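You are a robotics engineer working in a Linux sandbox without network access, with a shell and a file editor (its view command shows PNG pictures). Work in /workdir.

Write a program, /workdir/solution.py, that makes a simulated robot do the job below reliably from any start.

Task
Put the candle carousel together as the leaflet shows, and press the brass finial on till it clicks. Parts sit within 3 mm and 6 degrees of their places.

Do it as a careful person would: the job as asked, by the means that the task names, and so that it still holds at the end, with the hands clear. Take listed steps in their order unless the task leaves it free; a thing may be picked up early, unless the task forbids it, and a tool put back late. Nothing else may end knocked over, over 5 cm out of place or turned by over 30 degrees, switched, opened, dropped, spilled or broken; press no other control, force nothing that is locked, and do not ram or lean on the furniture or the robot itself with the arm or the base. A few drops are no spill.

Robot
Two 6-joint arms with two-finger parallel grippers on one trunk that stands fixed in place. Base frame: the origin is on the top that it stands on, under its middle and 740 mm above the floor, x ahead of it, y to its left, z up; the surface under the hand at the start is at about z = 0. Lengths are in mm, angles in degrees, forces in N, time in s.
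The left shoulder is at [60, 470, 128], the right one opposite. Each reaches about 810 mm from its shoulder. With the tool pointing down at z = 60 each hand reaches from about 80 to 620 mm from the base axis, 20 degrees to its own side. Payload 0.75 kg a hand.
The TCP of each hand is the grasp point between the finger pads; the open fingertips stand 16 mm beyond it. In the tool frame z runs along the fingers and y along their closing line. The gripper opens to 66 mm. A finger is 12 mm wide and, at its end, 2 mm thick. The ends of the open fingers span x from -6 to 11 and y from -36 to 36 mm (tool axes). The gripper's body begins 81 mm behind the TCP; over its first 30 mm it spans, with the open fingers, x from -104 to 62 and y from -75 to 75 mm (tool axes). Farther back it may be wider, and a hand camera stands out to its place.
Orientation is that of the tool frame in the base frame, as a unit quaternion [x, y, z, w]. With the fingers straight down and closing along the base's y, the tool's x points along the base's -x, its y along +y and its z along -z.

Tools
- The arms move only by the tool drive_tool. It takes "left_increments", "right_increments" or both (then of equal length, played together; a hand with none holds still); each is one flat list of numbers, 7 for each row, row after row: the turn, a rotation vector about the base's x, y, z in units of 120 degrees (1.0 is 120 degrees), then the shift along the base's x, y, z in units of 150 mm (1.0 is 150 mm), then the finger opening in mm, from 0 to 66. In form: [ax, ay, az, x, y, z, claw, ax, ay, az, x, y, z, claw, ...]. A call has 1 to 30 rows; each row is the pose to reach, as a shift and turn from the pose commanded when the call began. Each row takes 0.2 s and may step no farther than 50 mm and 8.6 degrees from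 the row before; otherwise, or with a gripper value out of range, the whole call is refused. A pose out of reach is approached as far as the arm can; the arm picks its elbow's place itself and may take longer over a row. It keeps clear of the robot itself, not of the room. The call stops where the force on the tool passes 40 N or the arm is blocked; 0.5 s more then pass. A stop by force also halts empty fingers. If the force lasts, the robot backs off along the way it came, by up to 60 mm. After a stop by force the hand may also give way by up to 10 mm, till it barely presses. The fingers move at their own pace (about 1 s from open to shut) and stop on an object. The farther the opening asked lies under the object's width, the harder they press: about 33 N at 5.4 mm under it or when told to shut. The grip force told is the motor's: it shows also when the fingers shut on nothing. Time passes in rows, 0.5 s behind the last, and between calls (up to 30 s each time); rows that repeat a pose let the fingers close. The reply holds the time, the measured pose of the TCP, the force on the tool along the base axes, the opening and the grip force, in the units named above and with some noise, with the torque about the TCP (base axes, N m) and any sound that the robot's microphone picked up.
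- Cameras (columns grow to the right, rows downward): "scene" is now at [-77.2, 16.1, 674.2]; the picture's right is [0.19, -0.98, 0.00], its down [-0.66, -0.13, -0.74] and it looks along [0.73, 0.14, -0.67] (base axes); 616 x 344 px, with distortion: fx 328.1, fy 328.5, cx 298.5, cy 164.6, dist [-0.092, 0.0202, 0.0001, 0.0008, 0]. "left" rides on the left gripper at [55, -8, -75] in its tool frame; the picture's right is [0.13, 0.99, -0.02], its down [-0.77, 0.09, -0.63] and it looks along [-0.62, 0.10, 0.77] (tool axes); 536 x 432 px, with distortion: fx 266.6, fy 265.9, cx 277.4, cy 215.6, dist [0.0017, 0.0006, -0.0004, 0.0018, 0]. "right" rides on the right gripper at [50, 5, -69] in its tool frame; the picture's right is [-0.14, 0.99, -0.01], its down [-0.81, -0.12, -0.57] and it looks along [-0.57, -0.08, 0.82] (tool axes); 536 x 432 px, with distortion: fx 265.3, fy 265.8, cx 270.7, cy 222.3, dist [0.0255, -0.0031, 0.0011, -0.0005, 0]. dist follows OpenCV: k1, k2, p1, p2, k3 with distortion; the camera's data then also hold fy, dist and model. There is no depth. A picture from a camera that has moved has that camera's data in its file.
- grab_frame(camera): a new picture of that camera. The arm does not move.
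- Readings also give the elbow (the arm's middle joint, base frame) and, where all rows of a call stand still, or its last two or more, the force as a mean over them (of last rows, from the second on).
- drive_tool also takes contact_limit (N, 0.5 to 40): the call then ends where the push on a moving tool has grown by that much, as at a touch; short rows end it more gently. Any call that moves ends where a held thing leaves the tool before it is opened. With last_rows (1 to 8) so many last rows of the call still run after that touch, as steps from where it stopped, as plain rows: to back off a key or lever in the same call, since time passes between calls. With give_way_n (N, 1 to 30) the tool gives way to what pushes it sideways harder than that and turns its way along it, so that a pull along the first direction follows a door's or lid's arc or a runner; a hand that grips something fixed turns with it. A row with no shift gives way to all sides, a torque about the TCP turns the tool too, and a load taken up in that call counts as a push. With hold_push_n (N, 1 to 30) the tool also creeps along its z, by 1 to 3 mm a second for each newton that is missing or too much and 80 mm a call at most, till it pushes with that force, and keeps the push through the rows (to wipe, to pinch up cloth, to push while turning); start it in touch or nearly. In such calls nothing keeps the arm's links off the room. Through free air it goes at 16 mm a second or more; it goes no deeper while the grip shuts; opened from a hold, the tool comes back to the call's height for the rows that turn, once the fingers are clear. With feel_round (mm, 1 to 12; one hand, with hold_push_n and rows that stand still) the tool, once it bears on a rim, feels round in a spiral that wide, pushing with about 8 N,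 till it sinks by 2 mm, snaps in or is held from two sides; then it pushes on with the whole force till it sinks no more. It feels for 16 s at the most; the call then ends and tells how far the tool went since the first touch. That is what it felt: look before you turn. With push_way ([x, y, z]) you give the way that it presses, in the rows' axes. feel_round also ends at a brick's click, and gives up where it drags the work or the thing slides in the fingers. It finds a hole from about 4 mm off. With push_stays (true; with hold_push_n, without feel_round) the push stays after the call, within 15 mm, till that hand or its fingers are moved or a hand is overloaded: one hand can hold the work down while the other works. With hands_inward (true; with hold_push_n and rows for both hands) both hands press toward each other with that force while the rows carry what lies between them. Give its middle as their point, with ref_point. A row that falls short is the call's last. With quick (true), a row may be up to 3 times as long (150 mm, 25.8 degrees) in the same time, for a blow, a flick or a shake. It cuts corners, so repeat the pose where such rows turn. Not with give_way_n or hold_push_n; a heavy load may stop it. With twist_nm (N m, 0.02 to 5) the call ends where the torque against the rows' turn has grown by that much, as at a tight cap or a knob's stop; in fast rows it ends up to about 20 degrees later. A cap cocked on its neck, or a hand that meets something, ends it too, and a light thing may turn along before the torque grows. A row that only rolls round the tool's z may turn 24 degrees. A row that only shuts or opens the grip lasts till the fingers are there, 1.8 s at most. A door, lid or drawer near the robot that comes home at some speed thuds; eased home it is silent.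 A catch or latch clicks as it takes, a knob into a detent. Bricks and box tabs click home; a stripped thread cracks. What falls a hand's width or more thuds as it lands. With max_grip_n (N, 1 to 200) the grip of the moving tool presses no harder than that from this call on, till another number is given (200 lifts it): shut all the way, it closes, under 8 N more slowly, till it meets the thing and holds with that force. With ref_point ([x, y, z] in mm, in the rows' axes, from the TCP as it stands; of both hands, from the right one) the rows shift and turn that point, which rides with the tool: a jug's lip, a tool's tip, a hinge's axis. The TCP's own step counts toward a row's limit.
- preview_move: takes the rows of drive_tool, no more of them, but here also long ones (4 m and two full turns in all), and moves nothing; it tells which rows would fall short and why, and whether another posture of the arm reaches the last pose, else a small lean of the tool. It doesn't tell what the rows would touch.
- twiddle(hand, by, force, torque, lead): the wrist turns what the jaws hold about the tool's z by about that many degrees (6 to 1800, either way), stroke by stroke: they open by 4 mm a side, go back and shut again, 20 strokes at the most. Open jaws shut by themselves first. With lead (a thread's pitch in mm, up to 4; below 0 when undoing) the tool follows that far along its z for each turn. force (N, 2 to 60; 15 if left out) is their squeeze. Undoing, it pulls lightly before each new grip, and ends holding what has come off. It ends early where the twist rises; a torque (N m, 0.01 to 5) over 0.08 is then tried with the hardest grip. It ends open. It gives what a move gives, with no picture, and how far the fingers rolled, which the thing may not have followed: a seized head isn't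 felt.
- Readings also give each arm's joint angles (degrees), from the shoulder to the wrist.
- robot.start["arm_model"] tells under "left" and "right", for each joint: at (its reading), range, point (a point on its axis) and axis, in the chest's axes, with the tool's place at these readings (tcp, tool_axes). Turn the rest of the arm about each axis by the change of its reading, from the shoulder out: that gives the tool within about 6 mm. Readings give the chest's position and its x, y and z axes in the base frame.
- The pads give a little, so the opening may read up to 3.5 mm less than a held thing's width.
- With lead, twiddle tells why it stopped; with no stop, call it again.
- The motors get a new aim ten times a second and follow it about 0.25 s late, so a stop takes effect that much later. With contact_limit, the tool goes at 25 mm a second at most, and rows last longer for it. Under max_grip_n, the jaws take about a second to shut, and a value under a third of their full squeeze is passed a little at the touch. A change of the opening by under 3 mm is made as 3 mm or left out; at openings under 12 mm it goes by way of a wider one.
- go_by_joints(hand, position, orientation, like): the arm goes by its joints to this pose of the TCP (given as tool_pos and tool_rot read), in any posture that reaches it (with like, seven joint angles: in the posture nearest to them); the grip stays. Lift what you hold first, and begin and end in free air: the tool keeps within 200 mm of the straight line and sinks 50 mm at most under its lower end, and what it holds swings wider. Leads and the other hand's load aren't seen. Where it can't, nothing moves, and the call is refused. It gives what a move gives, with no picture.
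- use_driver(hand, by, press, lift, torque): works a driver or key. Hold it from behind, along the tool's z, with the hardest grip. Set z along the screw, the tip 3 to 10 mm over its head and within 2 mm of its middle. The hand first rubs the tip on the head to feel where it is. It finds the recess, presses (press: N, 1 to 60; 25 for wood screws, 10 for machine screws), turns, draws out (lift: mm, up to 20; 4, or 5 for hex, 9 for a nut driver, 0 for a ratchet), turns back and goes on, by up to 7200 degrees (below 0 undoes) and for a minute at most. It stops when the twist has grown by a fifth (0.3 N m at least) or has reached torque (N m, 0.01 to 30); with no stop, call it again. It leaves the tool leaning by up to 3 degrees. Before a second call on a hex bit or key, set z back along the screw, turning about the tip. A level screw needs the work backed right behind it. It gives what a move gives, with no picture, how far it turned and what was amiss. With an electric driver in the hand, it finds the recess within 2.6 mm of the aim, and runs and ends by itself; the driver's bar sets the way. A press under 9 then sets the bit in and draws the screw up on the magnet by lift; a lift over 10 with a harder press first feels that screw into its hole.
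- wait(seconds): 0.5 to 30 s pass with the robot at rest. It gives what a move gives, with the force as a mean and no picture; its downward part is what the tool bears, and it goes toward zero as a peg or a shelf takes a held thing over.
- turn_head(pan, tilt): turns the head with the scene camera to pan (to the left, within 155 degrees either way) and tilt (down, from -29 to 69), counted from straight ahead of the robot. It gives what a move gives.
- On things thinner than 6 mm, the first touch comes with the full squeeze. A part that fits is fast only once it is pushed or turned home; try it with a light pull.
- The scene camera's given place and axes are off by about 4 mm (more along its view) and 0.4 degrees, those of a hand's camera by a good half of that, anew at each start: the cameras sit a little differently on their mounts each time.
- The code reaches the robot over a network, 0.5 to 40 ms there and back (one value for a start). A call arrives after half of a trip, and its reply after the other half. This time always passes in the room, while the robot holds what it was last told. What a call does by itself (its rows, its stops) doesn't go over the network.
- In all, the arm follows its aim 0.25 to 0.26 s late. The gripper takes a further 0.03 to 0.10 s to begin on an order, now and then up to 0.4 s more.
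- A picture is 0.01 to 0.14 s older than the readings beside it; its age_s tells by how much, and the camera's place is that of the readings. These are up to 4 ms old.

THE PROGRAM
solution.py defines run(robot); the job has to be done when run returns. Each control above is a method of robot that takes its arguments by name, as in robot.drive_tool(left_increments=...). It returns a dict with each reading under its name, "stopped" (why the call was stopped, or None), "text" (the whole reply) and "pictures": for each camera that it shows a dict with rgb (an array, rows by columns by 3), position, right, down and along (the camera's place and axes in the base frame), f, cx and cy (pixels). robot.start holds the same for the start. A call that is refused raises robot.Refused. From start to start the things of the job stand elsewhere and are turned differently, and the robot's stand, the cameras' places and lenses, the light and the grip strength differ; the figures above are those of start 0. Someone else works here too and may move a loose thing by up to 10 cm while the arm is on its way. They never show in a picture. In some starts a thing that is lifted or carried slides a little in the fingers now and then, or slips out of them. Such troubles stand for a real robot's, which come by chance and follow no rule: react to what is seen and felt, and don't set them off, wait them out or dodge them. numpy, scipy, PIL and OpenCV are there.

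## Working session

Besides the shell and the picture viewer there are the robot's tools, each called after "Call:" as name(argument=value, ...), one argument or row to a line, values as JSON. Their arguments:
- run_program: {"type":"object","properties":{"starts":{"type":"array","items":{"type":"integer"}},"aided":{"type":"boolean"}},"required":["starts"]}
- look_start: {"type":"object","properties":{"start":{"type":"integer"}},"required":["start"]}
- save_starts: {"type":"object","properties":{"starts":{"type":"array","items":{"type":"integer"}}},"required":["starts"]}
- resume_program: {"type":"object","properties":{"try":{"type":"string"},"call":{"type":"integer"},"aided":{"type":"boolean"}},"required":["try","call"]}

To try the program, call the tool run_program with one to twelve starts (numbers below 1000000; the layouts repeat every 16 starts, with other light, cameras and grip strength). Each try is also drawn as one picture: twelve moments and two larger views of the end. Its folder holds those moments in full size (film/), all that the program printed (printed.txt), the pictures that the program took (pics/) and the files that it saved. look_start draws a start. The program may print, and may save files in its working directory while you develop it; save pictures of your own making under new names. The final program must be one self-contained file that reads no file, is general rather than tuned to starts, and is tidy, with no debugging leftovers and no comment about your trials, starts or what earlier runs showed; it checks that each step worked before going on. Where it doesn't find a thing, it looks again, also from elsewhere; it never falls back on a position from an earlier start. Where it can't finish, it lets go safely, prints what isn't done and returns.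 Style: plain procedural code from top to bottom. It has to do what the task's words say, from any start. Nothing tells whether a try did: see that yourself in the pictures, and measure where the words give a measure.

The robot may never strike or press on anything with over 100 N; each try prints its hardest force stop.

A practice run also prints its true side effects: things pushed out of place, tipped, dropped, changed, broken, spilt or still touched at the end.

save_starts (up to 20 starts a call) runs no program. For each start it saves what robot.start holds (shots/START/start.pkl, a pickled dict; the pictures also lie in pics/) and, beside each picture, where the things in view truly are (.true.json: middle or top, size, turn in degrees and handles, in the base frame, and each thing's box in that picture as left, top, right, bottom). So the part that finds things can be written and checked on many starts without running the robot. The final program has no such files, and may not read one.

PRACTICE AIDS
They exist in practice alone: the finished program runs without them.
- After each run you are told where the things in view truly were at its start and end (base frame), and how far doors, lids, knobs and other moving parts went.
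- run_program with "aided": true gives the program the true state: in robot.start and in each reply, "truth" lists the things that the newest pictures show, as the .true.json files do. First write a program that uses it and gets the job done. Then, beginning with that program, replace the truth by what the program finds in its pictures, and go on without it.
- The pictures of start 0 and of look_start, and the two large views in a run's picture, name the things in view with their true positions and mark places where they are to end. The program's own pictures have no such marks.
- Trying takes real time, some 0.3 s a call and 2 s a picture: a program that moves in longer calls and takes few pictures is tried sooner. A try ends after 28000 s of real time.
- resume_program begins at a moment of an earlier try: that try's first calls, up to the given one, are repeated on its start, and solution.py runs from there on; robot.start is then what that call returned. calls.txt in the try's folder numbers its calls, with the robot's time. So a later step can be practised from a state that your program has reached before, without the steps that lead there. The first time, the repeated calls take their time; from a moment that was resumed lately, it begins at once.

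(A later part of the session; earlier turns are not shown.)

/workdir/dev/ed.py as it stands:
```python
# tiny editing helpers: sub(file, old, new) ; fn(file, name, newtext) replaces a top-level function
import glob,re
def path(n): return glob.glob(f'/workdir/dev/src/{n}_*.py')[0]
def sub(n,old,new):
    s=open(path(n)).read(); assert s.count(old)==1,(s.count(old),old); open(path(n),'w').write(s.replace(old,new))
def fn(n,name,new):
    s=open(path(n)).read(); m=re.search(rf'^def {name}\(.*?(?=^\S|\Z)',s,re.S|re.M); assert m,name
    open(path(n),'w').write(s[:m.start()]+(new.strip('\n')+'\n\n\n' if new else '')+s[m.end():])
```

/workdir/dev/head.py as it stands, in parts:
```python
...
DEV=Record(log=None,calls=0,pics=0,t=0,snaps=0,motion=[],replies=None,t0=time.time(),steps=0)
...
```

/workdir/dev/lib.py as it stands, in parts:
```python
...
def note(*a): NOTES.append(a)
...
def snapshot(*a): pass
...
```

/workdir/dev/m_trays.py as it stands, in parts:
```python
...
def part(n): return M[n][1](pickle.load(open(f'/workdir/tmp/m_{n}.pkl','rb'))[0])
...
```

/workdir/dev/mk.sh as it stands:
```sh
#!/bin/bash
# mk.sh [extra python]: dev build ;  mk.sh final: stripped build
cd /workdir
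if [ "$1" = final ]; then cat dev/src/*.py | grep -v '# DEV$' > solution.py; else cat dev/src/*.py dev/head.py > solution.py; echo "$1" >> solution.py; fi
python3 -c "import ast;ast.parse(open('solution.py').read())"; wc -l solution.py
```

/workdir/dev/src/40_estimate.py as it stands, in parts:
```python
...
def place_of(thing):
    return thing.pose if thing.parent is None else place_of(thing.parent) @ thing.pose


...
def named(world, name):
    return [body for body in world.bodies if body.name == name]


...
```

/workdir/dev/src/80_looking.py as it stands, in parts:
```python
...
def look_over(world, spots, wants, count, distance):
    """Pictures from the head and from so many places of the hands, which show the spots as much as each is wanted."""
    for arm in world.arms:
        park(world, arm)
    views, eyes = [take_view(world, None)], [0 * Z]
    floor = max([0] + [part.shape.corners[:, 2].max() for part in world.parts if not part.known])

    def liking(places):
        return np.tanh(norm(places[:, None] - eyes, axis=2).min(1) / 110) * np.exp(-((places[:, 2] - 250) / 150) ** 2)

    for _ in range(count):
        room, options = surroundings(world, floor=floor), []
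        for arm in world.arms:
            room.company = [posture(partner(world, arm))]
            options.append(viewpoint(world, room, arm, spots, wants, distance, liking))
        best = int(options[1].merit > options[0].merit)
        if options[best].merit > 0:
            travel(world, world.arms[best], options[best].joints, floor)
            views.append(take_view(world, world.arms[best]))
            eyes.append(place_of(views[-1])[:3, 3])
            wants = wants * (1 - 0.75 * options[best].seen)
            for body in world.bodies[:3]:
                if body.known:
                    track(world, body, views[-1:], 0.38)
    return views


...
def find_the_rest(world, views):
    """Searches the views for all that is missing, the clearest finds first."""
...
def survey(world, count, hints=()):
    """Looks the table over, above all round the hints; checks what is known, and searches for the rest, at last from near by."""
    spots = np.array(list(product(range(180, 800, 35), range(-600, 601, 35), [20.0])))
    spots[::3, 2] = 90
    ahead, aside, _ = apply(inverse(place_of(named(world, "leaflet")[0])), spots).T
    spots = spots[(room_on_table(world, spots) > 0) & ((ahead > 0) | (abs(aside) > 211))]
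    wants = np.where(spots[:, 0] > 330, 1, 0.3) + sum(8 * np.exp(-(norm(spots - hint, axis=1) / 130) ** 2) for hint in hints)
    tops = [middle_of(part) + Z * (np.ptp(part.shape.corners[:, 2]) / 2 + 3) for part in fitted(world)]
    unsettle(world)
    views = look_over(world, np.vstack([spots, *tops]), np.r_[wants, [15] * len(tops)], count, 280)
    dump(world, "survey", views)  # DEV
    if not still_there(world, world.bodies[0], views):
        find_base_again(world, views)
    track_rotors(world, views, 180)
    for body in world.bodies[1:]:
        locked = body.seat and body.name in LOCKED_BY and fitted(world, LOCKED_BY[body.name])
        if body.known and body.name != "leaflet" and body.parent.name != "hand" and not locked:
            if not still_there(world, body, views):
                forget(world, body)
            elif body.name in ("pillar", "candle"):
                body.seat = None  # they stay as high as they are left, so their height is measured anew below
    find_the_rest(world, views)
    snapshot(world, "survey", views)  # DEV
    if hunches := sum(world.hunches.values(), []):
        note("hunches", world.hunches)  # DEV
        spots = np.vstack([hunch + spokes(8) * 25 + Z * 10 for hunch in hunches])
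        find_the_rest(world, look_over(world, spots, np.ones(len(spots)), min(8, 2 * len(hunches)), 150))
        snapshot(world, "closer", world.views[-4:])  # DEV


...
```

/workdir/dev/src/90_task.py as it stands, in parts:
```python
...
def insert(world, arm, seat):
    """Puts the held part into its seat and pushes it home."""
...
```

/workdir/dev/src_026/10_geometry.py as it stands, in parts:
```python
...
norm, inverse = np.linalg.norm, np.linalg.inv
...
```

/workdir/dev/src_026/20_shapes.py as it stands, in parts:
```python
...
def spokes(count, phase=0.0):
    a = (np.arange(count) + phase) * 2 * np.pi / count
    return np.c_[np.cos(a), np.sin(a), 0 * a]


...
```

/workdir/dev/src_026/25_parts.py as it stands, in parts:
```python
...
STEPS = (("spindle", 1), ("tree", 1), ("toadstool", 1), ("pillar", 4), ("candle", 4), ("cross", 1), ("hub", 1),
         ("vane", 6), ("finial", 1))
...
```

```bash
cd /workdir && python3 - <<'E'
import sys; sys.path.insert(0,'dev')
from ed import *
sub(50,'DAMP *','0.7 *')
sub(80,'''    if hunches := sum(world.hunches.values(), []):
        note("hunches", world.hunches)  # DEV
        spots = np.vstack([hunch + spokes(8) * 25 + Z * 10 for hunch in hunches])
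        find_the_rest(world, look_over(world, spots, np.ones(len(spots)), min(8, 2 * len(hunches)), 150))
        snapshot(world, "closer", world.views[-4:])  # DEV
''','''    for name, place in [(name, place) for name, _ in STEPS for place in world.hunches[name]][:6]:
        if not all(part.known for part in named(world, name)):
            note("hunch", name, place)  # DEV
            find_the_rest(world, look_over(world, place + spokes(8) * 25 + Z * 10, np.ones(8), 3, 0))
            note("closer", [norm(place_of(view)[:3, 3] - place).round() for view in world.views[-3:]])  # DEV
''')
sub(80,'spots, wants, distance, liking))','spots, wants, max(distance, floor + 120), liking))')
sub(80,'''which show the spots as much as each is wanted."""''','''which show the spots as much as each is wanted.

    The hands stay above the height of any part whose place isn't known."""''')
E
bash dev/mk.sh "
LIMIT=0
_f=find_the_rest
def find_the_rest(world,views):
    CLARITY.update(finial=.9 if len(views)>10 else .57, toadstool=1.1 if len(views)>10 else .72)
    _f(world,views)
def assemble(world): checkpoint(world) if 0 else note('=== step 1 unknown',[b.name for b in world.bodies if not b.known])
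"
```

```text
2322 solution.py
```

Call:
run_program(
  starts=[156,135,134],
  aided=true,
)

```text
start 156: the program ran to its end; ended at 104 s after 65 calls; force stops 0; side effects: none; picture: runs/028_start156/film.png
truly, at the start (base frame, mm): carousel base middle [437.0, 17.0, 14.0], turned 99.0 degrees; turned pillar middle [422.0, -344.0, 64.0], turned 91.0 degrees; little candle middle [485.0, -343.0, 35.0], turned 91.0 degrees; turned pillar middle [421.0, -286.0, 64.0], turned 91.0 degrees; little candle middle [484.0, -285.0, 35.0], turned 91.0 degrees; turned pillar middle [420.0, -228.0, 64.0], turned 91.0 degrees; little candle middle [483.0, -227.0, 35.0], turned 91.0 degrees; turned pillar middle [420.0, -169.0, 64.0], turned -151.0 degrees; little candle middle [483.0, -168.0, 35.0], turned 108.0 degrees; spindle turntable middle [606.0, -320.0, 74.0], turned 91.0 degrees; top cross middle [604.0, -194.0, 14.0], turned 91.0 degrees; little fir tree middle [412.0, 490.0, 26.0], turned 42.0 degrees; toadstool middle [337.0, 463.0, 18.0], turned 147.0 degrees; vane hub middle [501.0, 507.0, 0.0], turned -8.0 degrees; carousel vane middle [643.0, 157.0, 0.0], turned 1.0 degrees; carousel vane middle [436.0, 277.0, 20.0], turned -117.0 degrees
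truly, at the end (base frame, mm): carousel base middle [437.0, 17.0, 14.0], turned 99.0 degrees; turned pillar middle [422.0, -344.0, 64.0], turned 91.0 degrees; little candle middle [485.0, -343.0, 35.0], turned 91.0 degrees; turned pillar middle [421.0, -286.0, 64.0], turned 91.0 degrees; little candle middle [484.0, -285.0, 35.0], turned 91.0 degrees; turned pillar middle [420.0, -228.0, 64.0], turned 91.0 degrees; little candle middle [483.0, -227.0, 35.0], turned 91.0 degrees; turned pillar middle [420.0, -169.0, 64.0], turned -151.0 degrees; little candle middle [483.0, -168.0, 35.0], turned 108.0 degrees; spindle turntable middle [606.0, -320.0, 74.0], turned 91.0 degrees; top cross middle [604.0, -194.0, 14.0], turned 91.0 degrees; little fir tree middle [412.0, 490.0, 26.0], turned 42.0 degrees; toadstool middle [337.0, 463.0, 18.0], turned 147.0 degrees; vane hub middle [501.0, 507.0, 0.0], turned -8.0 degrees; carousel vane middle [643.0, 157.0, 0.0], turned 1.0 degrees; carousel vane middle [436.0, 277.0, 20.0], turned -117.0 degrees
Not fitted: spindle, tree, toadstool, pillar, pillar, pillar, pillar, candle, candle, candle, candle, cross, hub, vane, vane, vane, vane, vane, vane, finial.

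start 135: the program ran to its end; ended at 117 s after 73 calls; force stops 0; side effects: none; picture: runs/028_start135/film.png
truly, at the start (base frame, mm): carousel base middle [475.0, 95.0, 15.0], turned 85.0 degrees; turned pillar middle [392.0, -282.0, 65.0], turned 92.0 degrees; little candle middle [455.0, -279.0, 36.0], turned 92.0 degrees; turned pillar middle [389.0, -224.0, 65.0], turned 92.0 degrees; little candle middle [452.0, -221.0, 36.0], turned 92.0 degrees; turned pillar middle [387.0, -165.0, 65.0], turned 92.0 degrees; little candle middle [450.0, -163.0, 36.0], turned 92.0 degrees; turned pillar middle [384.0, -107.0, 65.0], turned 92.0 degrees; little candle middle [427.0, -94.0, 36.0], turned 45.0 degrees; spindle turntable middle [575.0, -253.0, 75.0], turned 92.0 degrees; top cross middle [570.0, -126.0, 15.0], turned 92.0 degrees; little fir tree middle [320.0, 450.0, 36.0], turned -95.0 degrees; toadstool middle [440.0, 452.0, 27.0], turned -45.0 degrees; vane hub middle [421.0, 568.0, 2.0], turned 46.0 degrees; carousel vane middle [411.0, 266.0, 22.0], turned -172.0 degrees; carousel vane middle [403.0, 326.0, 22.0], turned -172.0 degrees
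truly, at the end (base frame, mm): carousel base middle [475.0, 95.0, 15.0], turned 85.0 degrees; turned pillar middle [392.0, -282.0, 65.0], turned 92.0 degrees; little candle middle [455.0, -279.0, 36.0], turned 92.0 degrees; turned pillar middle [389.0, -224.0, 65.0], turned 92.0 degrees; little candle middle [452.0, -221.0, 36.0], turned 92.0 degrees; turned pillar middle [387.0, -165.0, 65.0], turned 92.0 degrees; little candle middle [450.0, -163.0, 36.0], turned 92.0 degrees; turned pillar middle [384.0, -107.0, 65.0], turned 92.0 degrees; little candle middle [427.0, -94.0, 36.0], turned 45.0 degrees; spindle turntable middle [575.0, -253.0, 75.0], turned 92.0 degrees; top cross middle [570.0, -126.0, 15.0], turned 92.0 degrees; little fir tree middle [320.0, 450.0, 36.0], turned -95.0 degrees; toadstool middle [440.0, 452.0, 27.0], turned -45.0 degrees; vane hub middle [421.0, 568.0, 2.0], turned 46.0 degrees; carousel vane middle [411.0, 266.0, 22.0], turned -172.0 degrees; carousel vane middle [403.0, 326.0, 22.0], turned -172.0 degrees
Not fitted: spindle, tree, toadstool, pillar, pillar, pillar, pillar, candle, candle, candle, candle, cross, hub, vane, vane, vane, vane, vane, vane, finial.

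start 134: the program ran to its end; ended at 112 s after 65 calls; force stops 0; side effects: none; picture: runs/028_start134/film.png
truly, at the start (base frame, mm): carousel base middle [466.0, -40.0, 15.0], turned 91.0 degrees; turned pillar middle [414.0, -400.0, 67.0], turned 94.0 degrees; little candle middle [478.0, -396.0, 37.0], turned 94.0 degrees; turned pillar middle [410.0, -341.0, 67.0], turned 94.0 degrees; little candle middle [474.0, -336.0, 37.0], turned 94.0 degrees; turned pillar middle [406.0, -281.0, 67.0], turned 94.0 degrees; little candle middle [470.0, -276.0, 37.0], turned 94.0 degrees; turned pillar middle [401.0, -221.0, 67.0], turned -70.0 degrees; little candle middle [466.0, -217.0, 37.0], turned -145.0 degrees; spindle turntable middle [601.0, -366.0, 77.0], turned 94.0 degrees; top cross middle [592.0, -236.0, 15.0], turned 94.0 degrees; little fir tree middle [614.0, 459.0, 28.0], turned 147.0 degrees; toadstool middle [440.0, 428.0, 20.0], turned -71.0 degrees; vane hub middle [532.0, 427.0, 1.0], turned -162.0 degrees; carousel vane middle [463.0, 142.0, 22.0], turned -7.0 degrees; carousel vane middle [424.0, 216.0, 22.0], turned -176.0 degrees
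truly, at the end (base frame, mm): carousel base middle [466.0, -40.0, 15.0], turned 91.0 degrees; turned pillar middle [414.0, -400.0, 67.0], turned 94.0 degrees; little candle middle [478.0, -396.0, 37.0], turned 94.0 degrees; turned pillar middle [410.0, -341.0, 67.0], turned 94.0 degrees; little candle middle [474.0, -336.0, 37.0], turned 94.0 degrees; turned pillar middle [406.0, -281.0, 67.0], turned 94.0 degrees; little candle middle [470.0, -276.0, 37.0], turned 94.0 degrees; turned pillar middle [401.0, -221.0, 67.0], turned -70.0 degrees; little candle middle [466.0, -217.0, 37.0], turned -145.0 degrees; spindle turntable middle [601.0, -366.0, 77.0], turned 94.0 degrees; top cross middle [592.0, -236.0, 15.0], turned 94.0 degrees; little fir tree middle [614.0, 459.0, 28.0], turned 147.0 degrees; toadstool middle [454.0, 471.0, 5.0], turned -32.0 degrees; vane hub middle [532.0, 427.0, 1.0], turned -162.0 degrees; carousel vane middle [463.0, 142.0, 22.0], turned -7.0 degrees; carousel vane middle [424.0, 216.0, 22.0], turned -176.0 degrees
Not fitted: spindle, tree, toadstool, pillar, pillar, pillar, pillar, candle, candle, candle, candle, cross, hub, vane, vane, vane, vane, vane, vane, finial.
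```

```bash
cd /workdir && for d in runs/028_start*; do echo $d; grep -E "find (finial|toad)|hunch|closer|step 1 " $d/log.txt | sed -E "s/np.float64//g" | cut -c1-220; done
```

```text
runs/028_start134
#55 hunch toadstool [442.65 428.29  23.85]
#64 find finial [329. 419.  -3.] 0.03 0.67 67 1.09
#64 find toadstool [442. 428.  24.] 1.00 0.63 183 0.88
#64 closer [(180.0), (185.0), (186.0)]
#64 === step 1 unknown []
runs/028_start135
#54 hunch toadstool [440.98 452.9   33.83]
#63 find toadstool [441. 452.  32.] 1.00 0.85 189 1.17
#63 closer [(177.0), (182.0), (184.0)]
#63 hunch finial [630.82 479.51   4.41]
#72 find finial [630. 477.   3.] 0.02 0.66 191 1.12
#72 closer [(169.0), (171.0), (173.0)]
#72 === step 1 unknown []
runs/028_start156
#54 hunch toadstool [337.18 466.57  24.14]
#63 find toadstool [339. 466.  20.] 1.00 0.92 185 1.26
#63 find finial [600. 500.  -1.] 0.03 0.61 71 0.91
#63 closer [(179.0), (185.0), (180.0)]
#63 === step 1 unknown []
```

```bash
cd /workdir
cat dev/drops.py; cp -r dev/src dev/src_029; bash dev/mk.sh "$(cat dev/drops.py)"
```

```text
_swing=swing
def swing(world,arm,joints):
    if not hasattr(DEV,'drops'):
        DEV.rng=np.random.default_rng(int(abs(world.robot.start['pictures']['scene']['position'][0])*1000+abs(world.robot.start['left_tool_pos'][1])*10) if world.robot.start else 0)
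        DEV.drops=list(DEV.rng.choice(['spindle','tree','toadstool','pillar','pillar','pillar','candle','candle','candle','cross','hub','vane','vane','vane','finial'],3,replace=False)); print('drops',*DEV.drops)
    if arm.load and arm.load.name in DEV.drops and DEV.rng.random()<.5:
        DEV.drops.remove(arm.load.name); _swing(world,arm,posture(arm)+(joints-posture(arm))*DEV.rng.random())
        note('DROP',arm.load.name,middle_of(arm.load).round()); print('DROP',arm.load.name,middle_of(arm.load).round())
        set_claw(world,arm,arm.gap+10); set_claw(world,arm,0)
    _swing(world,arm,joints)
2324 solution.py
```

Call:
run_program(
  starts=[128,129,130,131,132,133,134,135],
  aided=true,
)

```text
start 128: the program ran to its end; ended at 1997 s after 1425 calls; force stops 0; side effects: none; picture: runs/029_start128/film.png
truly, at the start (base frame, mm): carousel base middle [446.0, 33.0, 20.0], turned 76.0 degrees; turned pillar middle [379.0, -348.0, 68.0], turned 94.0 degrees; little candle middle [439.0, -344.0, 40.0], turned 94.0 degrees; turned pillar middle [375.0, -293.0, 68.0], turned 94.0 degrees; little candle middle [435.0, -288.0, 40.0], turned 94.0 degrees; turned pillar middle [371.0, -237.0, 68.0], turned 94.0 degrees; little candle middle [431.0, -233.0, 40.0], turned 94.0 degrees; turned pillar middle [367.0, -182.0, 68.0], turned 94.0 degrees; little candle middle [427.0, -177.0, 40.0], turned -101.0 degrees; spindle turntable middle [553.0, -315.0, 77.0], turned 94.0 degrees; top cross middle [544.0, -195.0, 20.0], turned 94.0 degrees; little fir tree middle [462.0, 463.0, 32.0], turned 28.0 degrees; toadstool middle [418.0, 491.0, 24.0], turned 0.0 degrees; vane hub middle [637.0, 465.0, 7.0], turned -41.0 degrees; carousel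 vane middle [444.0, 209.0, 26.0], turned 177.0 degrees; carousel vane middle [447.0, 266.0, 26.0], turned 177.0 degrees
truly, at the end (base frame, mm): carousel base middle [419.0, 1.0, 20.0], turned -15.0 degrees; turned pillar middle [366.0, -30.0, 71.0], turned -100.0 degrees; little candle middle [399.0, -76.0, 57.0], turned 151.0 degrees; turned pillar middle [472.0, 32.0, 71.0], turned 139.0 degrees; little candle middle [496.0, -19.0, 57.0], turned -129.0 degrees; turned pillar middle [388.0, 54.0, 71.0], turned 148.0 degrees; little candle middle [439.0, 78.0, 57.0], turned -11.0 degrees; turned pillar middle [450.0, -52.0, 71.0], turned -134.0 degrees; little candle middle [342.0, 21.0, 57.0], turned -15.0 degrees; spindle turntable middle [419.0, 1.0, 94.0], turned -50.0 degrees; top cross middle [419.0, 1.0, 123.0], turned 165.0 degrees; little fir tree middle [437.0, -21.0, 58.0], turned -165.0 degrees; toadstool middle [400.0, 23.0, 50.0], turned 22.0 degrees; vane hub middle [419.0, 1.0, 147.0], turned 179.0 degrees; carousel vane middle [450.0, 54.0, 155.0], turned 60.0 degrees; carousel vane middle [357.0, 2.0, 155.0], turned 179.0 degrees
drops candle vane candle
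DROP candle [ 438. -226.  213.]
Looking again, as the candle slipped out of the fingers.
DROP candle [ 427. -237.   87.]
Looking again, as the candle slipped out of the fingers.
DROP vane [388. 263. 135.]
Looking again, as the vane slipped out of the fingers.
The carousel is complete and the finial has clicked.

start 129: the program ran to its end; ended at 2132 s after 1440 calls; force stops 0; side effects: none; picture: runs/029_start129/film.png
truly, at the start (base frame, mm): carousel base middle [453.0, 30.0, 15.0], turned 81.0 degrees; turned pillar middle [344.0, -333.0, 69.0], turned 83.0 degrees; little candle middle [411.0, -341.0, 38.0], turned 83.0 degrees; turned pillar middle [351.0, -270.0, 69.0], turned 83.0 degrees; little candle middle [419.0, -279.0, 38.0], turned 83.0 degrees; turned pillar middle [359.0, -208.0, 69.0], turned 83.0 degrees; little candle middle [426.0, -216.0, 38.0], turned 83.0 degrees; turned pillar middle [367.0, -146.0, 69.0], turned 140.0 degrees; little candle middle [410.0, -165.0, 38.0], turned -119.0 degrees; spindle turntable middle [543.0, -334.0, 80.0], turned 83.0 degrees; top cross middle [560.0, -199.0, 15.0], turned 83.0 degrees; little fir tree middle [646.0, 407.0, 37.0], turned -32.0 degrees; toadstool middle [525.0, 482.0, 20.0], turned -12.0 degrees; vane hub middle [416.0, 503.0, 1.0], turned 15.0 degrees; carousel vane middle [460.0, 183.0, 22.0], turned -177.0 degrees; carousel vane middle [471.0, 268.0, 22.0], turned -178.0 degrees
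truly, at the end (base frame, mm): carousel base middle [416.0, 20.0, 15.0], turned 146.0 degrees; turned pillar middle [403.0, 88.0, 72.0], turned -141.0 degrees; little candle middle [366.0, -53.0, 57.0], turned 139.0 degrees; turned pillar middle [348.0, 7.0, 72.0], turned 61.0 degrees; little candle middle [466.0, 95.0, 56.0], turned 122.0 degrees; turned pillar middle [484.0, 34.0, 72.0], turned 48.0 degrees; little candle middle [341.0, 71.0, 57.0], turned 128.0 degrees; turned pillar middle [430.0, -47.0, 72.0], turned 87.0 degrees; little candle middle [491.0, -30.0, 56.0], turned -3.0 degrees; spindle turntable middle [417.0, 20.0, 99.0], turned -72.0 degrees; top cross middle [417.0, 20.0, 131.0], turned 56.0 degrees; little fir tree middle [406.0, 51.0, 58.0], turned -58.0 degrees; toadstool middle [427.0, -10.0, 49.0], turned -77.0 degrees; vane hub middle [416.0, 20.0, 158.0], turned -54.0 degrees; carousel vane middle [376.0, 76.0, 167.0], turned 126.0 degrees; carousel vane middle [485.0, 27.0, 167.0], turned 6.0 degrees
drops candle pillar vane
DROP pillar [ 386. -324.  160.]
Looking again, as the pillar slipped out of the fingers.
Looking again, as the fingers missed the pillar.
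Looking again, as a move stopped short: None.
DROP candle [ 366. -210.  124.]
Looking again, as the candle slipped out of the fingers.
Looking again, as an arm touched something.
DROP vane [416. 205. 147.]
Looking again, as the vane slipped out of the fingers.
Looking again, as the vane is not where it was put.
The carousel is complete and the finial has clicked.

start 130: the program ran to its end; ended at 1816 s after 1287 calls; force stops 0; side effects: none; picture: runs/029_start130/film.png
truly, at the start (base frame, mm): carousel base middle [466.0, -62.0, 11.0], turned 91.0 degrees; turned pillar middle [423.0, -436.0, 61.0], turned 87.0 degrees; little candle middle [485.0, -440.0, 32.0], turned 87.0 degrees; turned pillar middle [426.0, -379.0, 61.0], turned 87.0 degrees; little candle middle [488.0, -382.0, 32.0], turned 87.0 degrees; turned pillar middle [429.0, -321.0, 61.0], turned 87.0 degrees; little candle middle [491.0, -325.0, 32.0], turned 87.0 degrees; turned pillar middle [432.0, -264.0, 61.0], turned 87.0 degrees; little candle middle [494.0, -267.0, 32.0], turned 87.0 degrees; spindle turntable middle [606.0, -425.0, 71.0], turned 87.0 degrees; top cross middle [612.0, -301.0, 11.0], turned 87.0 degrees; little fir tree middle [441.0, 321.0, 31.0], turned 137.0 degrees; toadstool middle [392.0, 372.0, 15.0], turned 65.0 degrees; vane hub middle [659.0, 416.0, -2.0], turned -111.0 degrees; carousel vane middle [494.0, 115.0, 17.0], turned -179.0 degrees; carousel vane middle [492.0, 175.0, 17.0], turned -179.0 degrees
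truly, at the end (base frame, mm): carousel base middle [447.0, -40.0, 11.0], turned -18.0 degrees; turned pillar middle [476.0, -97.0, 63.0], turned 65.0 degrees; little candle middle [421.0, -119.0, 49.0], turned -1.0 degrees; turned pillar middle [505.0, -11.0, 63.0], turned -72.0 degrees; little candle middle [473.0, 39.0, 49.0], turned 23.0 degrees; turned pillar middle [419.0, 17.0, 63.0], turned 151.0 degrees; little candle middle [369.0, -14.0, 49.0], turned 50.0 degrees; turned pillar middle [390.0, -68.0, 63.0], turned -129.0 degrees; little candle middle [526.0, -67.0, 49.0], turned 36.0 degrees; spindle turntable middle [447.0, -40.0, 88.0], turned 110.0 degrees; top cross middle [447.0, -40.0, 118.0], turned 162.0 degrees; little fir tree middle [458.0, -67.0, 50.0], turned 71.0 degrees; toadstool middle [437.0, -12.0, 42.0], turned -150.0 degrees; vane hub middle [447.0, -40.0, 142.0], turned 121.0 degrees; carousel vane middle [478.0, 16.0, 151.0], turned 61.0 degrees; carousel vane middle [511.0, -38.0, 151.0], turned 2.0 degrees
drops candle pillar pillar
DROP pillar [ 499. -245.  216.]
Looking again, as the pillar slipped out of the fingers.
DROP pillar [ 495. -238.  179.]
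Looking again, as the pillar slipped out of the fingers.
DROP candle [ 482. -254.   80.]
Looking again, as the candle slipped out of the fingers.
The carousel is complete and the finial has clicked.

start 131: the program ran to its end; ended at 1913 s after 1259 calls; force stops 0; side effects: none; picture: runs/029_start131/film.png
truly, at the start (base frame, mm): carousel base middle [442.0, -65.0, 15.0], turned 75.0 degrees; turned pillar middle [324.0, -430.0, 67.0], turned 83.0 degrees; little candle middle [390.0, -437.0, 37.0], turned 83.0 degrees; turned pillar middle [331.0, -369.0, 67.0], turned 83.0 degrees; little candle middle [397.0, -376.0, 37.0], turned 83.0 degrees; turned pillar middle [338.0, -308.0, 67.0], turned 83.0 degrees; little candle middle [404.0, -315.0, 37.0], turned 83.0 degrees; turned pillar middle [345.0, -247.0, 67.0], turned -177.0 degrees; little candle middle [391.0, -255.0, 37.0], turned 119.0 degrees; spindle turntable middle [520.0, -430.0, 78.0], turned 83.0 degrees; top cross middle [535.0, -297.0, 15.0], turned 83.0 degrees; little fir tree middle [580.0, 291.0, 36.0], turned -41.0 degrees; toadstool middle [417.0, 312.0, 28.0], turned -68.0 degrees; vane hub middle [512.0, 401.0, 0.0], turned -139.0 degrees; carousel vane middle [426.0, 112.0, 22.0], turned -32.0 degrees; carousel vane middle [439.0, 174.0, 21.0], turned 169.0 degrees
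truly, at the end (base frame, mm): carousel base middle [421.0, -54.0, 15.0], turned 41.0 degrees; turned pillar middle [489.0, -58.0, 70.0], turned 72.0 degrees; little candle middle [363.0, 13.0, 55.0], turned -56.0 degrees; turned pillar middle [353.0, -50.0, 70.0], turned 151.0 degrees; little candle middle [479.0, -120.0, 55.0], turned -58.0 degrees; turned pillar middle [426.0, 14.0, 70.0], turned -120.0 degrees; little candle middle [487.0, 5.0, 55.0], turned 72.0 degrees; turned pillar middle [416.0, -122.0, 70.0], turned 38.0 degrees; little candle middle [355.0, -112.0, 56.0], turned 112.0 degrees; spindle turntable middle [421.0, -54.0, 96.0], turned -175.0 degrees; top cross middle [422.0, -54.0, 128.0], turned 41.0 degrees; little fir tree middle [453.0, -51.0, 57.0], turned 129.0 degrees; toadstool middle [390.0, -57.0, 48.0], turned 52.0 degrees; vane hub middle [421.0, -54.0, 155.0], turned 118.0 degrees; carousel vane middle [390.0, 6.0, 164.0], turned 118.0 degrees; carousel vane middle [489.0, -56.0, 164.0], turned -2.0 degrees
drops pillar candle vane
DROP pillar [ 326. -155.  141.]
Looking again, as the pillar slipped out of the fingers.
DROP candle [ 469. -183.   98.]
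Looking again, as the candle slipped out of the fingers.
Looking again, as the vane is not where it was.
Looking again, as the vane is not where it was.
Looking again, as the vane is not where it was.
DROP vane [644.  68.  69.]
Looking again, as the vane slipped out of the fingers.
Looking again, as the finial is not where it was.
The carousel is complete and the finial has clicked.

start 132: the program ran to its end; ended at 1334 s after 855 calls; force stops 0; side effects: none; picture: runs/029_start132/film.png
truly, at the start (base frame, mm): carousel base middle [469.0, -103.0, 21.0], turned 76.0 degrees; turned pillar middle [361.0, -460.0, 72.0], turned 87.0 degrees; little candle middle [425.0, -463.0, 42.0], turned 87.0 degrees; turned pillar middle [364.0, -400.0, 72.0], turned 87.0 degrees; little candle middle [428.0, -404.0, 42.0], turned 87.0 degrees; turned pillar middle [367.0, -340.0, 72.0], turned 87.0 degrees; little candle middle [432.0, -344.0, 42.0], turned 87.0 degrees; turned pillar middle [370.0, -281.0, 72.0], turned 87.0 degrees; little candle middle [435.0, -284.0, 42.0], turned 87.0 degrees; spindle turntable middle [551.0, -448.0, 82.0], turned 87.0 degrees; top cross middle [558.0, -319.0, 21.0], turned 87.0 degrees; little fir tree middle [437.0, 377.0, 34.0], turned -142.0 degrees; toadstool middle [375.0, 377.0, 25.0], turned -137.0 degrees; vane hub middle [528.0, 365.0, 7.0], turned -75.0 degrees; carousel vane middle [508.0, 59.0, 27.0], turned 19.0 degrees; carousel vane middle [455.0, 134.0, 27.0], turned -178.0 degrees
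truly, at the end (base frame, mm): carousel base middle [412.0, -91.0, 21.0], turned 24.0 degrees; turned pillar middle [350.0, -68.0, 75.0], turned -43.0 degrees; little candle middle [377.0, -13.0, 60.0], turned 161.0 degrees; turned pillar middle [435.0, -29.0, 75.0], turned -170.0 degrees; little candle middle [447.0, -169.0, 60.0], turned -9.0 degrees; turned pillar middle [474.0, -115.0, 75.0], turned -65.0 degrees; little candle middle [491.0, -55.0, 60.0], turned -178.0 degrees; turned pillar middle [388.0, -153.0, 75.0], turned -46.0 degrees; little candle middle [334.0, -126.0, 60.0], turned 96.0 degrees; spindle turntable middle [412.0, -91.0, 100.0], turned -18.0 degrees; top cross middle [413.0, -91.0, 131.0], turned -156.0 degrees; little fir tree middle [441.0, -100.0, 61.0], turned -41.0 degrees; toadstool middle [383.0, -82.0, 53.0], turned 54.0 degrees; vane hub middle [450.0, 163.0, 15.0], turned 7.0 degrees; carousel vane middle [534.0, 56.0, 27.0], turned 18.0 degrees; carousel vane middle [484.0, 122.0, 27.0], turned -167.0 degrees
drops candle vane hub
Looking again, as an arm touched something.
DROP candle [ 457. -201.  101.]
Looking again, as the candle slipped out of the fingers.
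DROP hub [473. 144. 252.]
Looking again, as the hub slipped out of the fingers.
Looking again, as no grip reaches the hub.
Looking again, as no grip reaches the hub.
Looking again, as no grip reaches the hub.
Looking again, as no grip reaches the hub.
Looking again, as no grip reaches the hub.
Looking again, as the fingers missed the hub.
Looking again, as no grip reaches the hub.
Looking again, as no grip reaches the hub.
Not fitted: hub, vane, vane, vane, vane, vane, vane, finial.

start 133: the program ran to its end; ended at 1753 s after 1228 calls; force stops 0; side effects: none; picture: runs/029_start133/film.png
truly, at the start (base frame, mm): carousel base middle [416.0, -99.0, 18.0], turned 84.0 degrees; turned pillar middle [326.0, -457.0, 70.0], turned 86.0 degrees; little candle middle [392.0, -462.0, 40.0], turned 86.0 degrees; turned pillar middle [331.0, -397.0, 70.0], turned 86.0 degrees; little candle middle [396.0, -401.0, 40.0], turned 86.0 degrees; turned pillar middle [335.0, -336.0, 70.0], turned 86.0 degrees; little candle middle [400.0, -341.0, 40.0], turned 86.0 degrees; turned pillar middle [339.0, -276.0, 70.0], turned 48.0 degrees; little candle middle [385.0, -274.0, 40.0], turned -90.0 degrees; spindle turntable middle [519.0, -449.0, 81.0], turned 86.0 degrees; top cross middle [529.0, -318.0, 18.0], turned 86.0 degrees; little fir tree middle [471.0, 231.0, 39.0], turned -5.0 degrees; toadstool middle [447.0, 354.0, 23.0], turned -176.0 degrees; vane hub middle [574.0, 353.0, 4.0], turned -64.0 degrees; carousel vane middle [419.0, 66.0, 25.0], turned 173.0 degrees; carousel vane middle [426.0, 128.0, 25.0], turned 174.0 degrees
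truly, at the end (base frame, mm): carousel base middle [416.0, -99.0, 18.0], turned 84.0 degrees; turned pillar middle [374.0, -46.0, 73.0], turned -27.0 degrees; little candle middle [407.0, -186.0, 58.0], turned -176.0 degrees; turned pillar middle [364.0, -141.0, 73.0], turned -32.0 degrees; little candle middle [330.0, -89.0, 59.0], turned -30.0 degrees; turned pillar middle [458.0, -151.0, 73.0], turned -53.0 degrees; little candle middle [502.0, -108.0, 58.0], turned -14.0 degrees; turned pillar middle [468.0, -57.0, 73.0], turned 5.0 degrees; little candle middle [425.0, -12.0, 58.0], turned -46.0 degrees; spindle turntable middle [416.0, -99.0, 99.0], turned 34.0 degrees; top cross middle [416.0, -98.0, 130.0], turned 174.0 degrees; little fir tree middle [441.0, -81.0, 59.0], turned -172.0 degrees; toadstool middle [390.0, -116.0, 51.0], turned 51.0 degrees; vane hub middle [416.0, -99.0, 156.0], turned 58.0 degrees; carousel vane middle [381.0, -156.0, 165.0], turned -122.0 degrees; carousel vane middle [482.0, -101.0, 165.0], turned -2.0 degrees
drops hub pillar cross
DROP pillar [ 347. -258.  119.]
Looking again, as the pillar slipped out of the fingers.
Looking again, as the fingers missed the pillar.
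Looking again, as the left arm has no free way.
The carousel is complete and the finial has clicked.

start 134: the program ran to its end; ended at 1883 s after 1286 calls; force stops 0; side effects: none; picture: runs/029_start134/film.png
truly, at the start (base frame, mm): carousel base middle [466.0, -40.0, 15.0], turned 91.0 degrees; turned pillar middle [414.0, -400.0, 67.0], turned 94.0 degrees; little candle middle [478.0, -396.0, 37.0], turned 94.0 degrees; turned pillar middle [410.0, -341.0, 67.0], turned 94.0 degrees; little candle middle [474.0, -336.0, 37.0], turned 94.0 degrees; turned pillar middle [406.0, -281.0, 67.0], turned 94.0 degrees; little candle middle [470.0, -276.0, 37.0], turned 94.0 degrees; turned pillar middle [401.0, -221.0, 67.0], turned -70.0 degrees; little candle middle [466.0, -217.0, 37.0], turned -145.0 degrees; spindle turntable middle [601.0, -366.0, 77.0], turned 94.0 degrees; top cross middle [592.0, -236.0, 15.0], turned 94.0 degrees; little fir tree middle [614.0, 459.0, 28.0], turned 147.0 degrees; toadstool middle [440.0, 428.0, 20.0], turned -71.0 degrees; vane hub middle [532.0, 427.0, 1.0], turned -162.0 degrees; carousel vane middle [463.0, 142.0, 22.0], turned -7.0 degrees; carousel vane middle [424.0, 216.0, 22.0], turned -176.0 degrees
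truly, at the end (base frame, mm): carousel base middle [424.0, -6.0, 15.0], turned -13.0 degrees; turned pillar middle [480.0, 29.0, 70.0], turned -111.0 degrees; little candle middle [340.0, 13.0, 55.0], turned 72.0 degrees; turned pillar middle [368.0, -41.0, 70.0], turned -126.0 degrees; little candle middle [443.0, 78.0, 55.0], turned -32.0 degrees; turned pillar middle [460.0, -62.0, 70.0], turned -35.0 degrees; little candle middle [405.0, -90.0, 55.0], turned -125.0 degrees; turned pillar middle [389.0, 50.0, 70.0], turned -4.0 degrees; little candle middle [508.0, -24.0, 55.0], turned -148.0 degrees; spindle turntable middle [424.0, -6.0, 95.0], turned 118.0 degrees; top cross middle [424.0, -6.0, 126.0], turned -13.0 degrees; little fir tree middle [410.0, 22.0, 56.0], turned 116.0 degrees; toadstool middle [439.0, -33.0, 48.0], turned -36.0 degrees; vane hub middle [424.0, -6.0, 152.0], turned -160.0 degrees; carousel vane middle [362.0, -28.0, 160.0], turned -160.0 degrees; carousel vane middle [436.0, 59.0, 160.0], turned 80.0 degrees
drops pillar tree finial
DROP tree [439.  24. 191.]
Looking again, as the tree slipped out of the fingers.
DROP pillar [ 411. -340.  117.]
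Looking again, as the pillar is not seen in the hand.
Looking again, as the vane is not where it was put.
DROP finial [391.  45. 259.]
Looking again, as the finial slipped out of the fingers.
The carousel is complete and the finial has clicked.

start 135: the program ran to its end; ended at 839 s after 504 calls; force stops 0; side effects: none; picture: runs/029_start135/film.png
truly, at the start (base frame, mm): carousel base middle [475.0, 95.0, 15.0], turned 85.0 degrees; turned pillar middle [392.0, -282.0, 65.0], turned 92.0 degrees; little candle middle [455.0, -279.0, 36.0], turned 92.0 degrees; turned pillar middle [389.0, -224.0, 65.0], turned 92.0 degrees; little candle middle [452.0, -221.0, 36.0], turned 92.0 degrees; turned pillar middle [387.0, -165.0, 65.0], turned 92.0 degrees; little candle middle [450.0, -163.0, 36.0], turned 92.0 degrees; turned pillar middle [384.0, -107.0, 65.0], turned 92.0 degrees; little candle middle [427.0, -94.0, 36.0], turned 45.0 degrees; spindle turntable middle [575.0, -253.0, 75.0], turned 92.0 degrees; top cross middle [570.0, -126.0, 15.0], turned 92.0 degrees; little fir tree middle [320.0, 450.0, 36.0], turned -95.0 degrees; toadstool middle [440.0, 452.0, 27.0], turned -45.0 degrees; vane hub middle [421.0, 568.0, 2.0], turned 46.0 degrees; carousel vane middle [411.0, 266.0, 22.0], turned -172.0 degrees; carousel vane middle [403.0, 326.0, 22.0], turned -172.0 degrees
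truly, at the end (base frame, mm): carousel base middle [392.0, 58.0, 15.0], turned 84.0 degrees; turned pillar middle [352.0, 109.0, 68.0], turned 9.0 degrees; little candle middle [455.0, -279.0, 36.0], turned 92.0 degrees; turned pillar middle [343.0, 18.0, 68.0], turned -158.0 degrees; little candle middle [453.0, -221.0, 36.0], turned 92.0 degrees; turned pillar middle [434.0, 9.0, 68.0], turned -141.0 degrees; little candle middle [450.0, -163.0, 36.0], turned 92.0 degrees; turned pillar middle [437.0, -44.0, 2.0], turned -74.0 degrees; little candle middle [427.0, -94.0, 36.0], turned 45.0 degrees; spindle turntable middle [392.0, 58.0, 93.0], turned -139.0 degrees; top cross middle [570.0, -126.0, 15.0], turned 92.0 degrees; little fir tree middle [415.0, 78.0, 55.0], turned -84.0 degrees; toadstool middle [370.0, 39.0, 47.0], turned -171.0 degrees; vane hub middle [421.0, 568.0, 2.0], turned 46.0 degrees; carousel vane middle [411.0, 266.0, 22.0], turned -172.0 degrees; carousel vane middle [403.0, 326.0, 22.0], turned -172.0 degrees
drops tree vane pillar
DROP pillar [365. -53. 127.]
Looking again, as the pillar slipped out of the fingers.
Looking again, as no grip reaches the pillar.
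Looking again, as no grip reaches the pillar.
Looking again, as no grip reaches the pillar.
Looking again, as no grip reaches the pillar.
Looking again, as no grip reaches the pillar.
Looking again, as no grip reaches the pillar.
Looking again, as no grip reaches the pillar.
Looking again, as no grip reaches the pillar.
Looking again, as no grip reaches the pillar.
Not fitted: pillar, candle, candle, candle, candle, cross, hub, vane, vane, vane, vane, vane, vane, finial.
```

```bash
cd /workdir && grep -n "TROUBLE\|DROP" runs/029_start*/log.txt | grep -v "slipped" | sed 's#runs/029_start##; s#/log.txt##' | cut -c1-90 | awk '!(/no grip/ && c[substr($0,1,3)]++>0)'; cat dev/lg.py
```

```text
128:732:#514 DROP candle [ 438. -226.  213.]
128:820:#543 DROP candle [ 427. -237.   87.]
128:1608:#1028 DROP vane [388. 263. 135.]
129:282:#198 DROP pillar [ 386. -324.  160.]
129:568:#358 TROUBLE the fingers missed the pillar
129:668:#413 TROUBLE a move stopped short: None
129:834:#512 DROP candle [ 366. -210.  124.]
129:1271:#740 TROUBLE an arm touched something
129:1714:#940 DROP vane [416. 205. 147.]
129:2517:#1240 TROUBLE the vane is not where it was put
130:328:#240 DROP pillar [ 499. -245.  216.]
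130:405:#272 DROP pillar [ 495. -238.  179.]
130:768:#478 DROP candle [ 482. -254.   80.]
131:378:#270 DROP pillar [ 326. -155.  141.]
131:762:#475 DROP candle [ 469. -183.   98.]
131:1341:#741 TROUBLE the vane is not where it was
131:1403:#758 TROUBLE the vane is not where it was
131:1464:#774 TROUBLE the vane is not where it was
131:1539:#799 DROP vane [644.  68.  69.]
131:2475:#1174 TROUBLE the finial is not where it was
132:609:#397 TROUBLE an arm touched something
132:834:#486 DROP candle [ 457. -201.  101.]
132:1317:#701 DROP hub [473. 144. 252.]
132:1376:#716 TROUBLE no grip reaches the hub
132:1751:#831 TROUBLE the fingers missed the hub
133:281:#195 DROP pillar [ 347. -258.  119.]
133:585:#372 TROUBLE the fingers missed the pillar
133:2060:#1120 TROUBLE the left arm has no free way
134:153:#121 DROP tree [439.  24. 191.]
134:426:#295 DROP pillar [ 411. -340.  117.]
134:437:#302 TROUBLE the pillar is not seen in the hand
134:1413:#857 TROUBLE the vane is not where it was put
134:2306:#1185 DROP finial [391.  45. 259.]
135:371:#278 DROP pillar [365. -53. 127.]
135:572:#386 TROUBLE no grip reaches the pillar
# lg.py RUN first last [exclude regex]: log lines
import sys,glob,re
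d=glob.glob(f'/workdir/runs/{sys.argv[1]}')[0]; a,b=int(sys.argv[2]),int(sys.argv[3]); ex=sys.argv[4] if len(sys.argv)>4 else '$^'
for l in open(d+'/log.txt'):
    m=re.match(r'#(\d+) ',l)
    if m and a<=int(m[1])<=b and not re.search(ex,l): print(re.sub(r' +',' ',l.rstrip().replace('array',''))[:int(sys.argv[5]) if len(sys.argv)>5 else 190])
```

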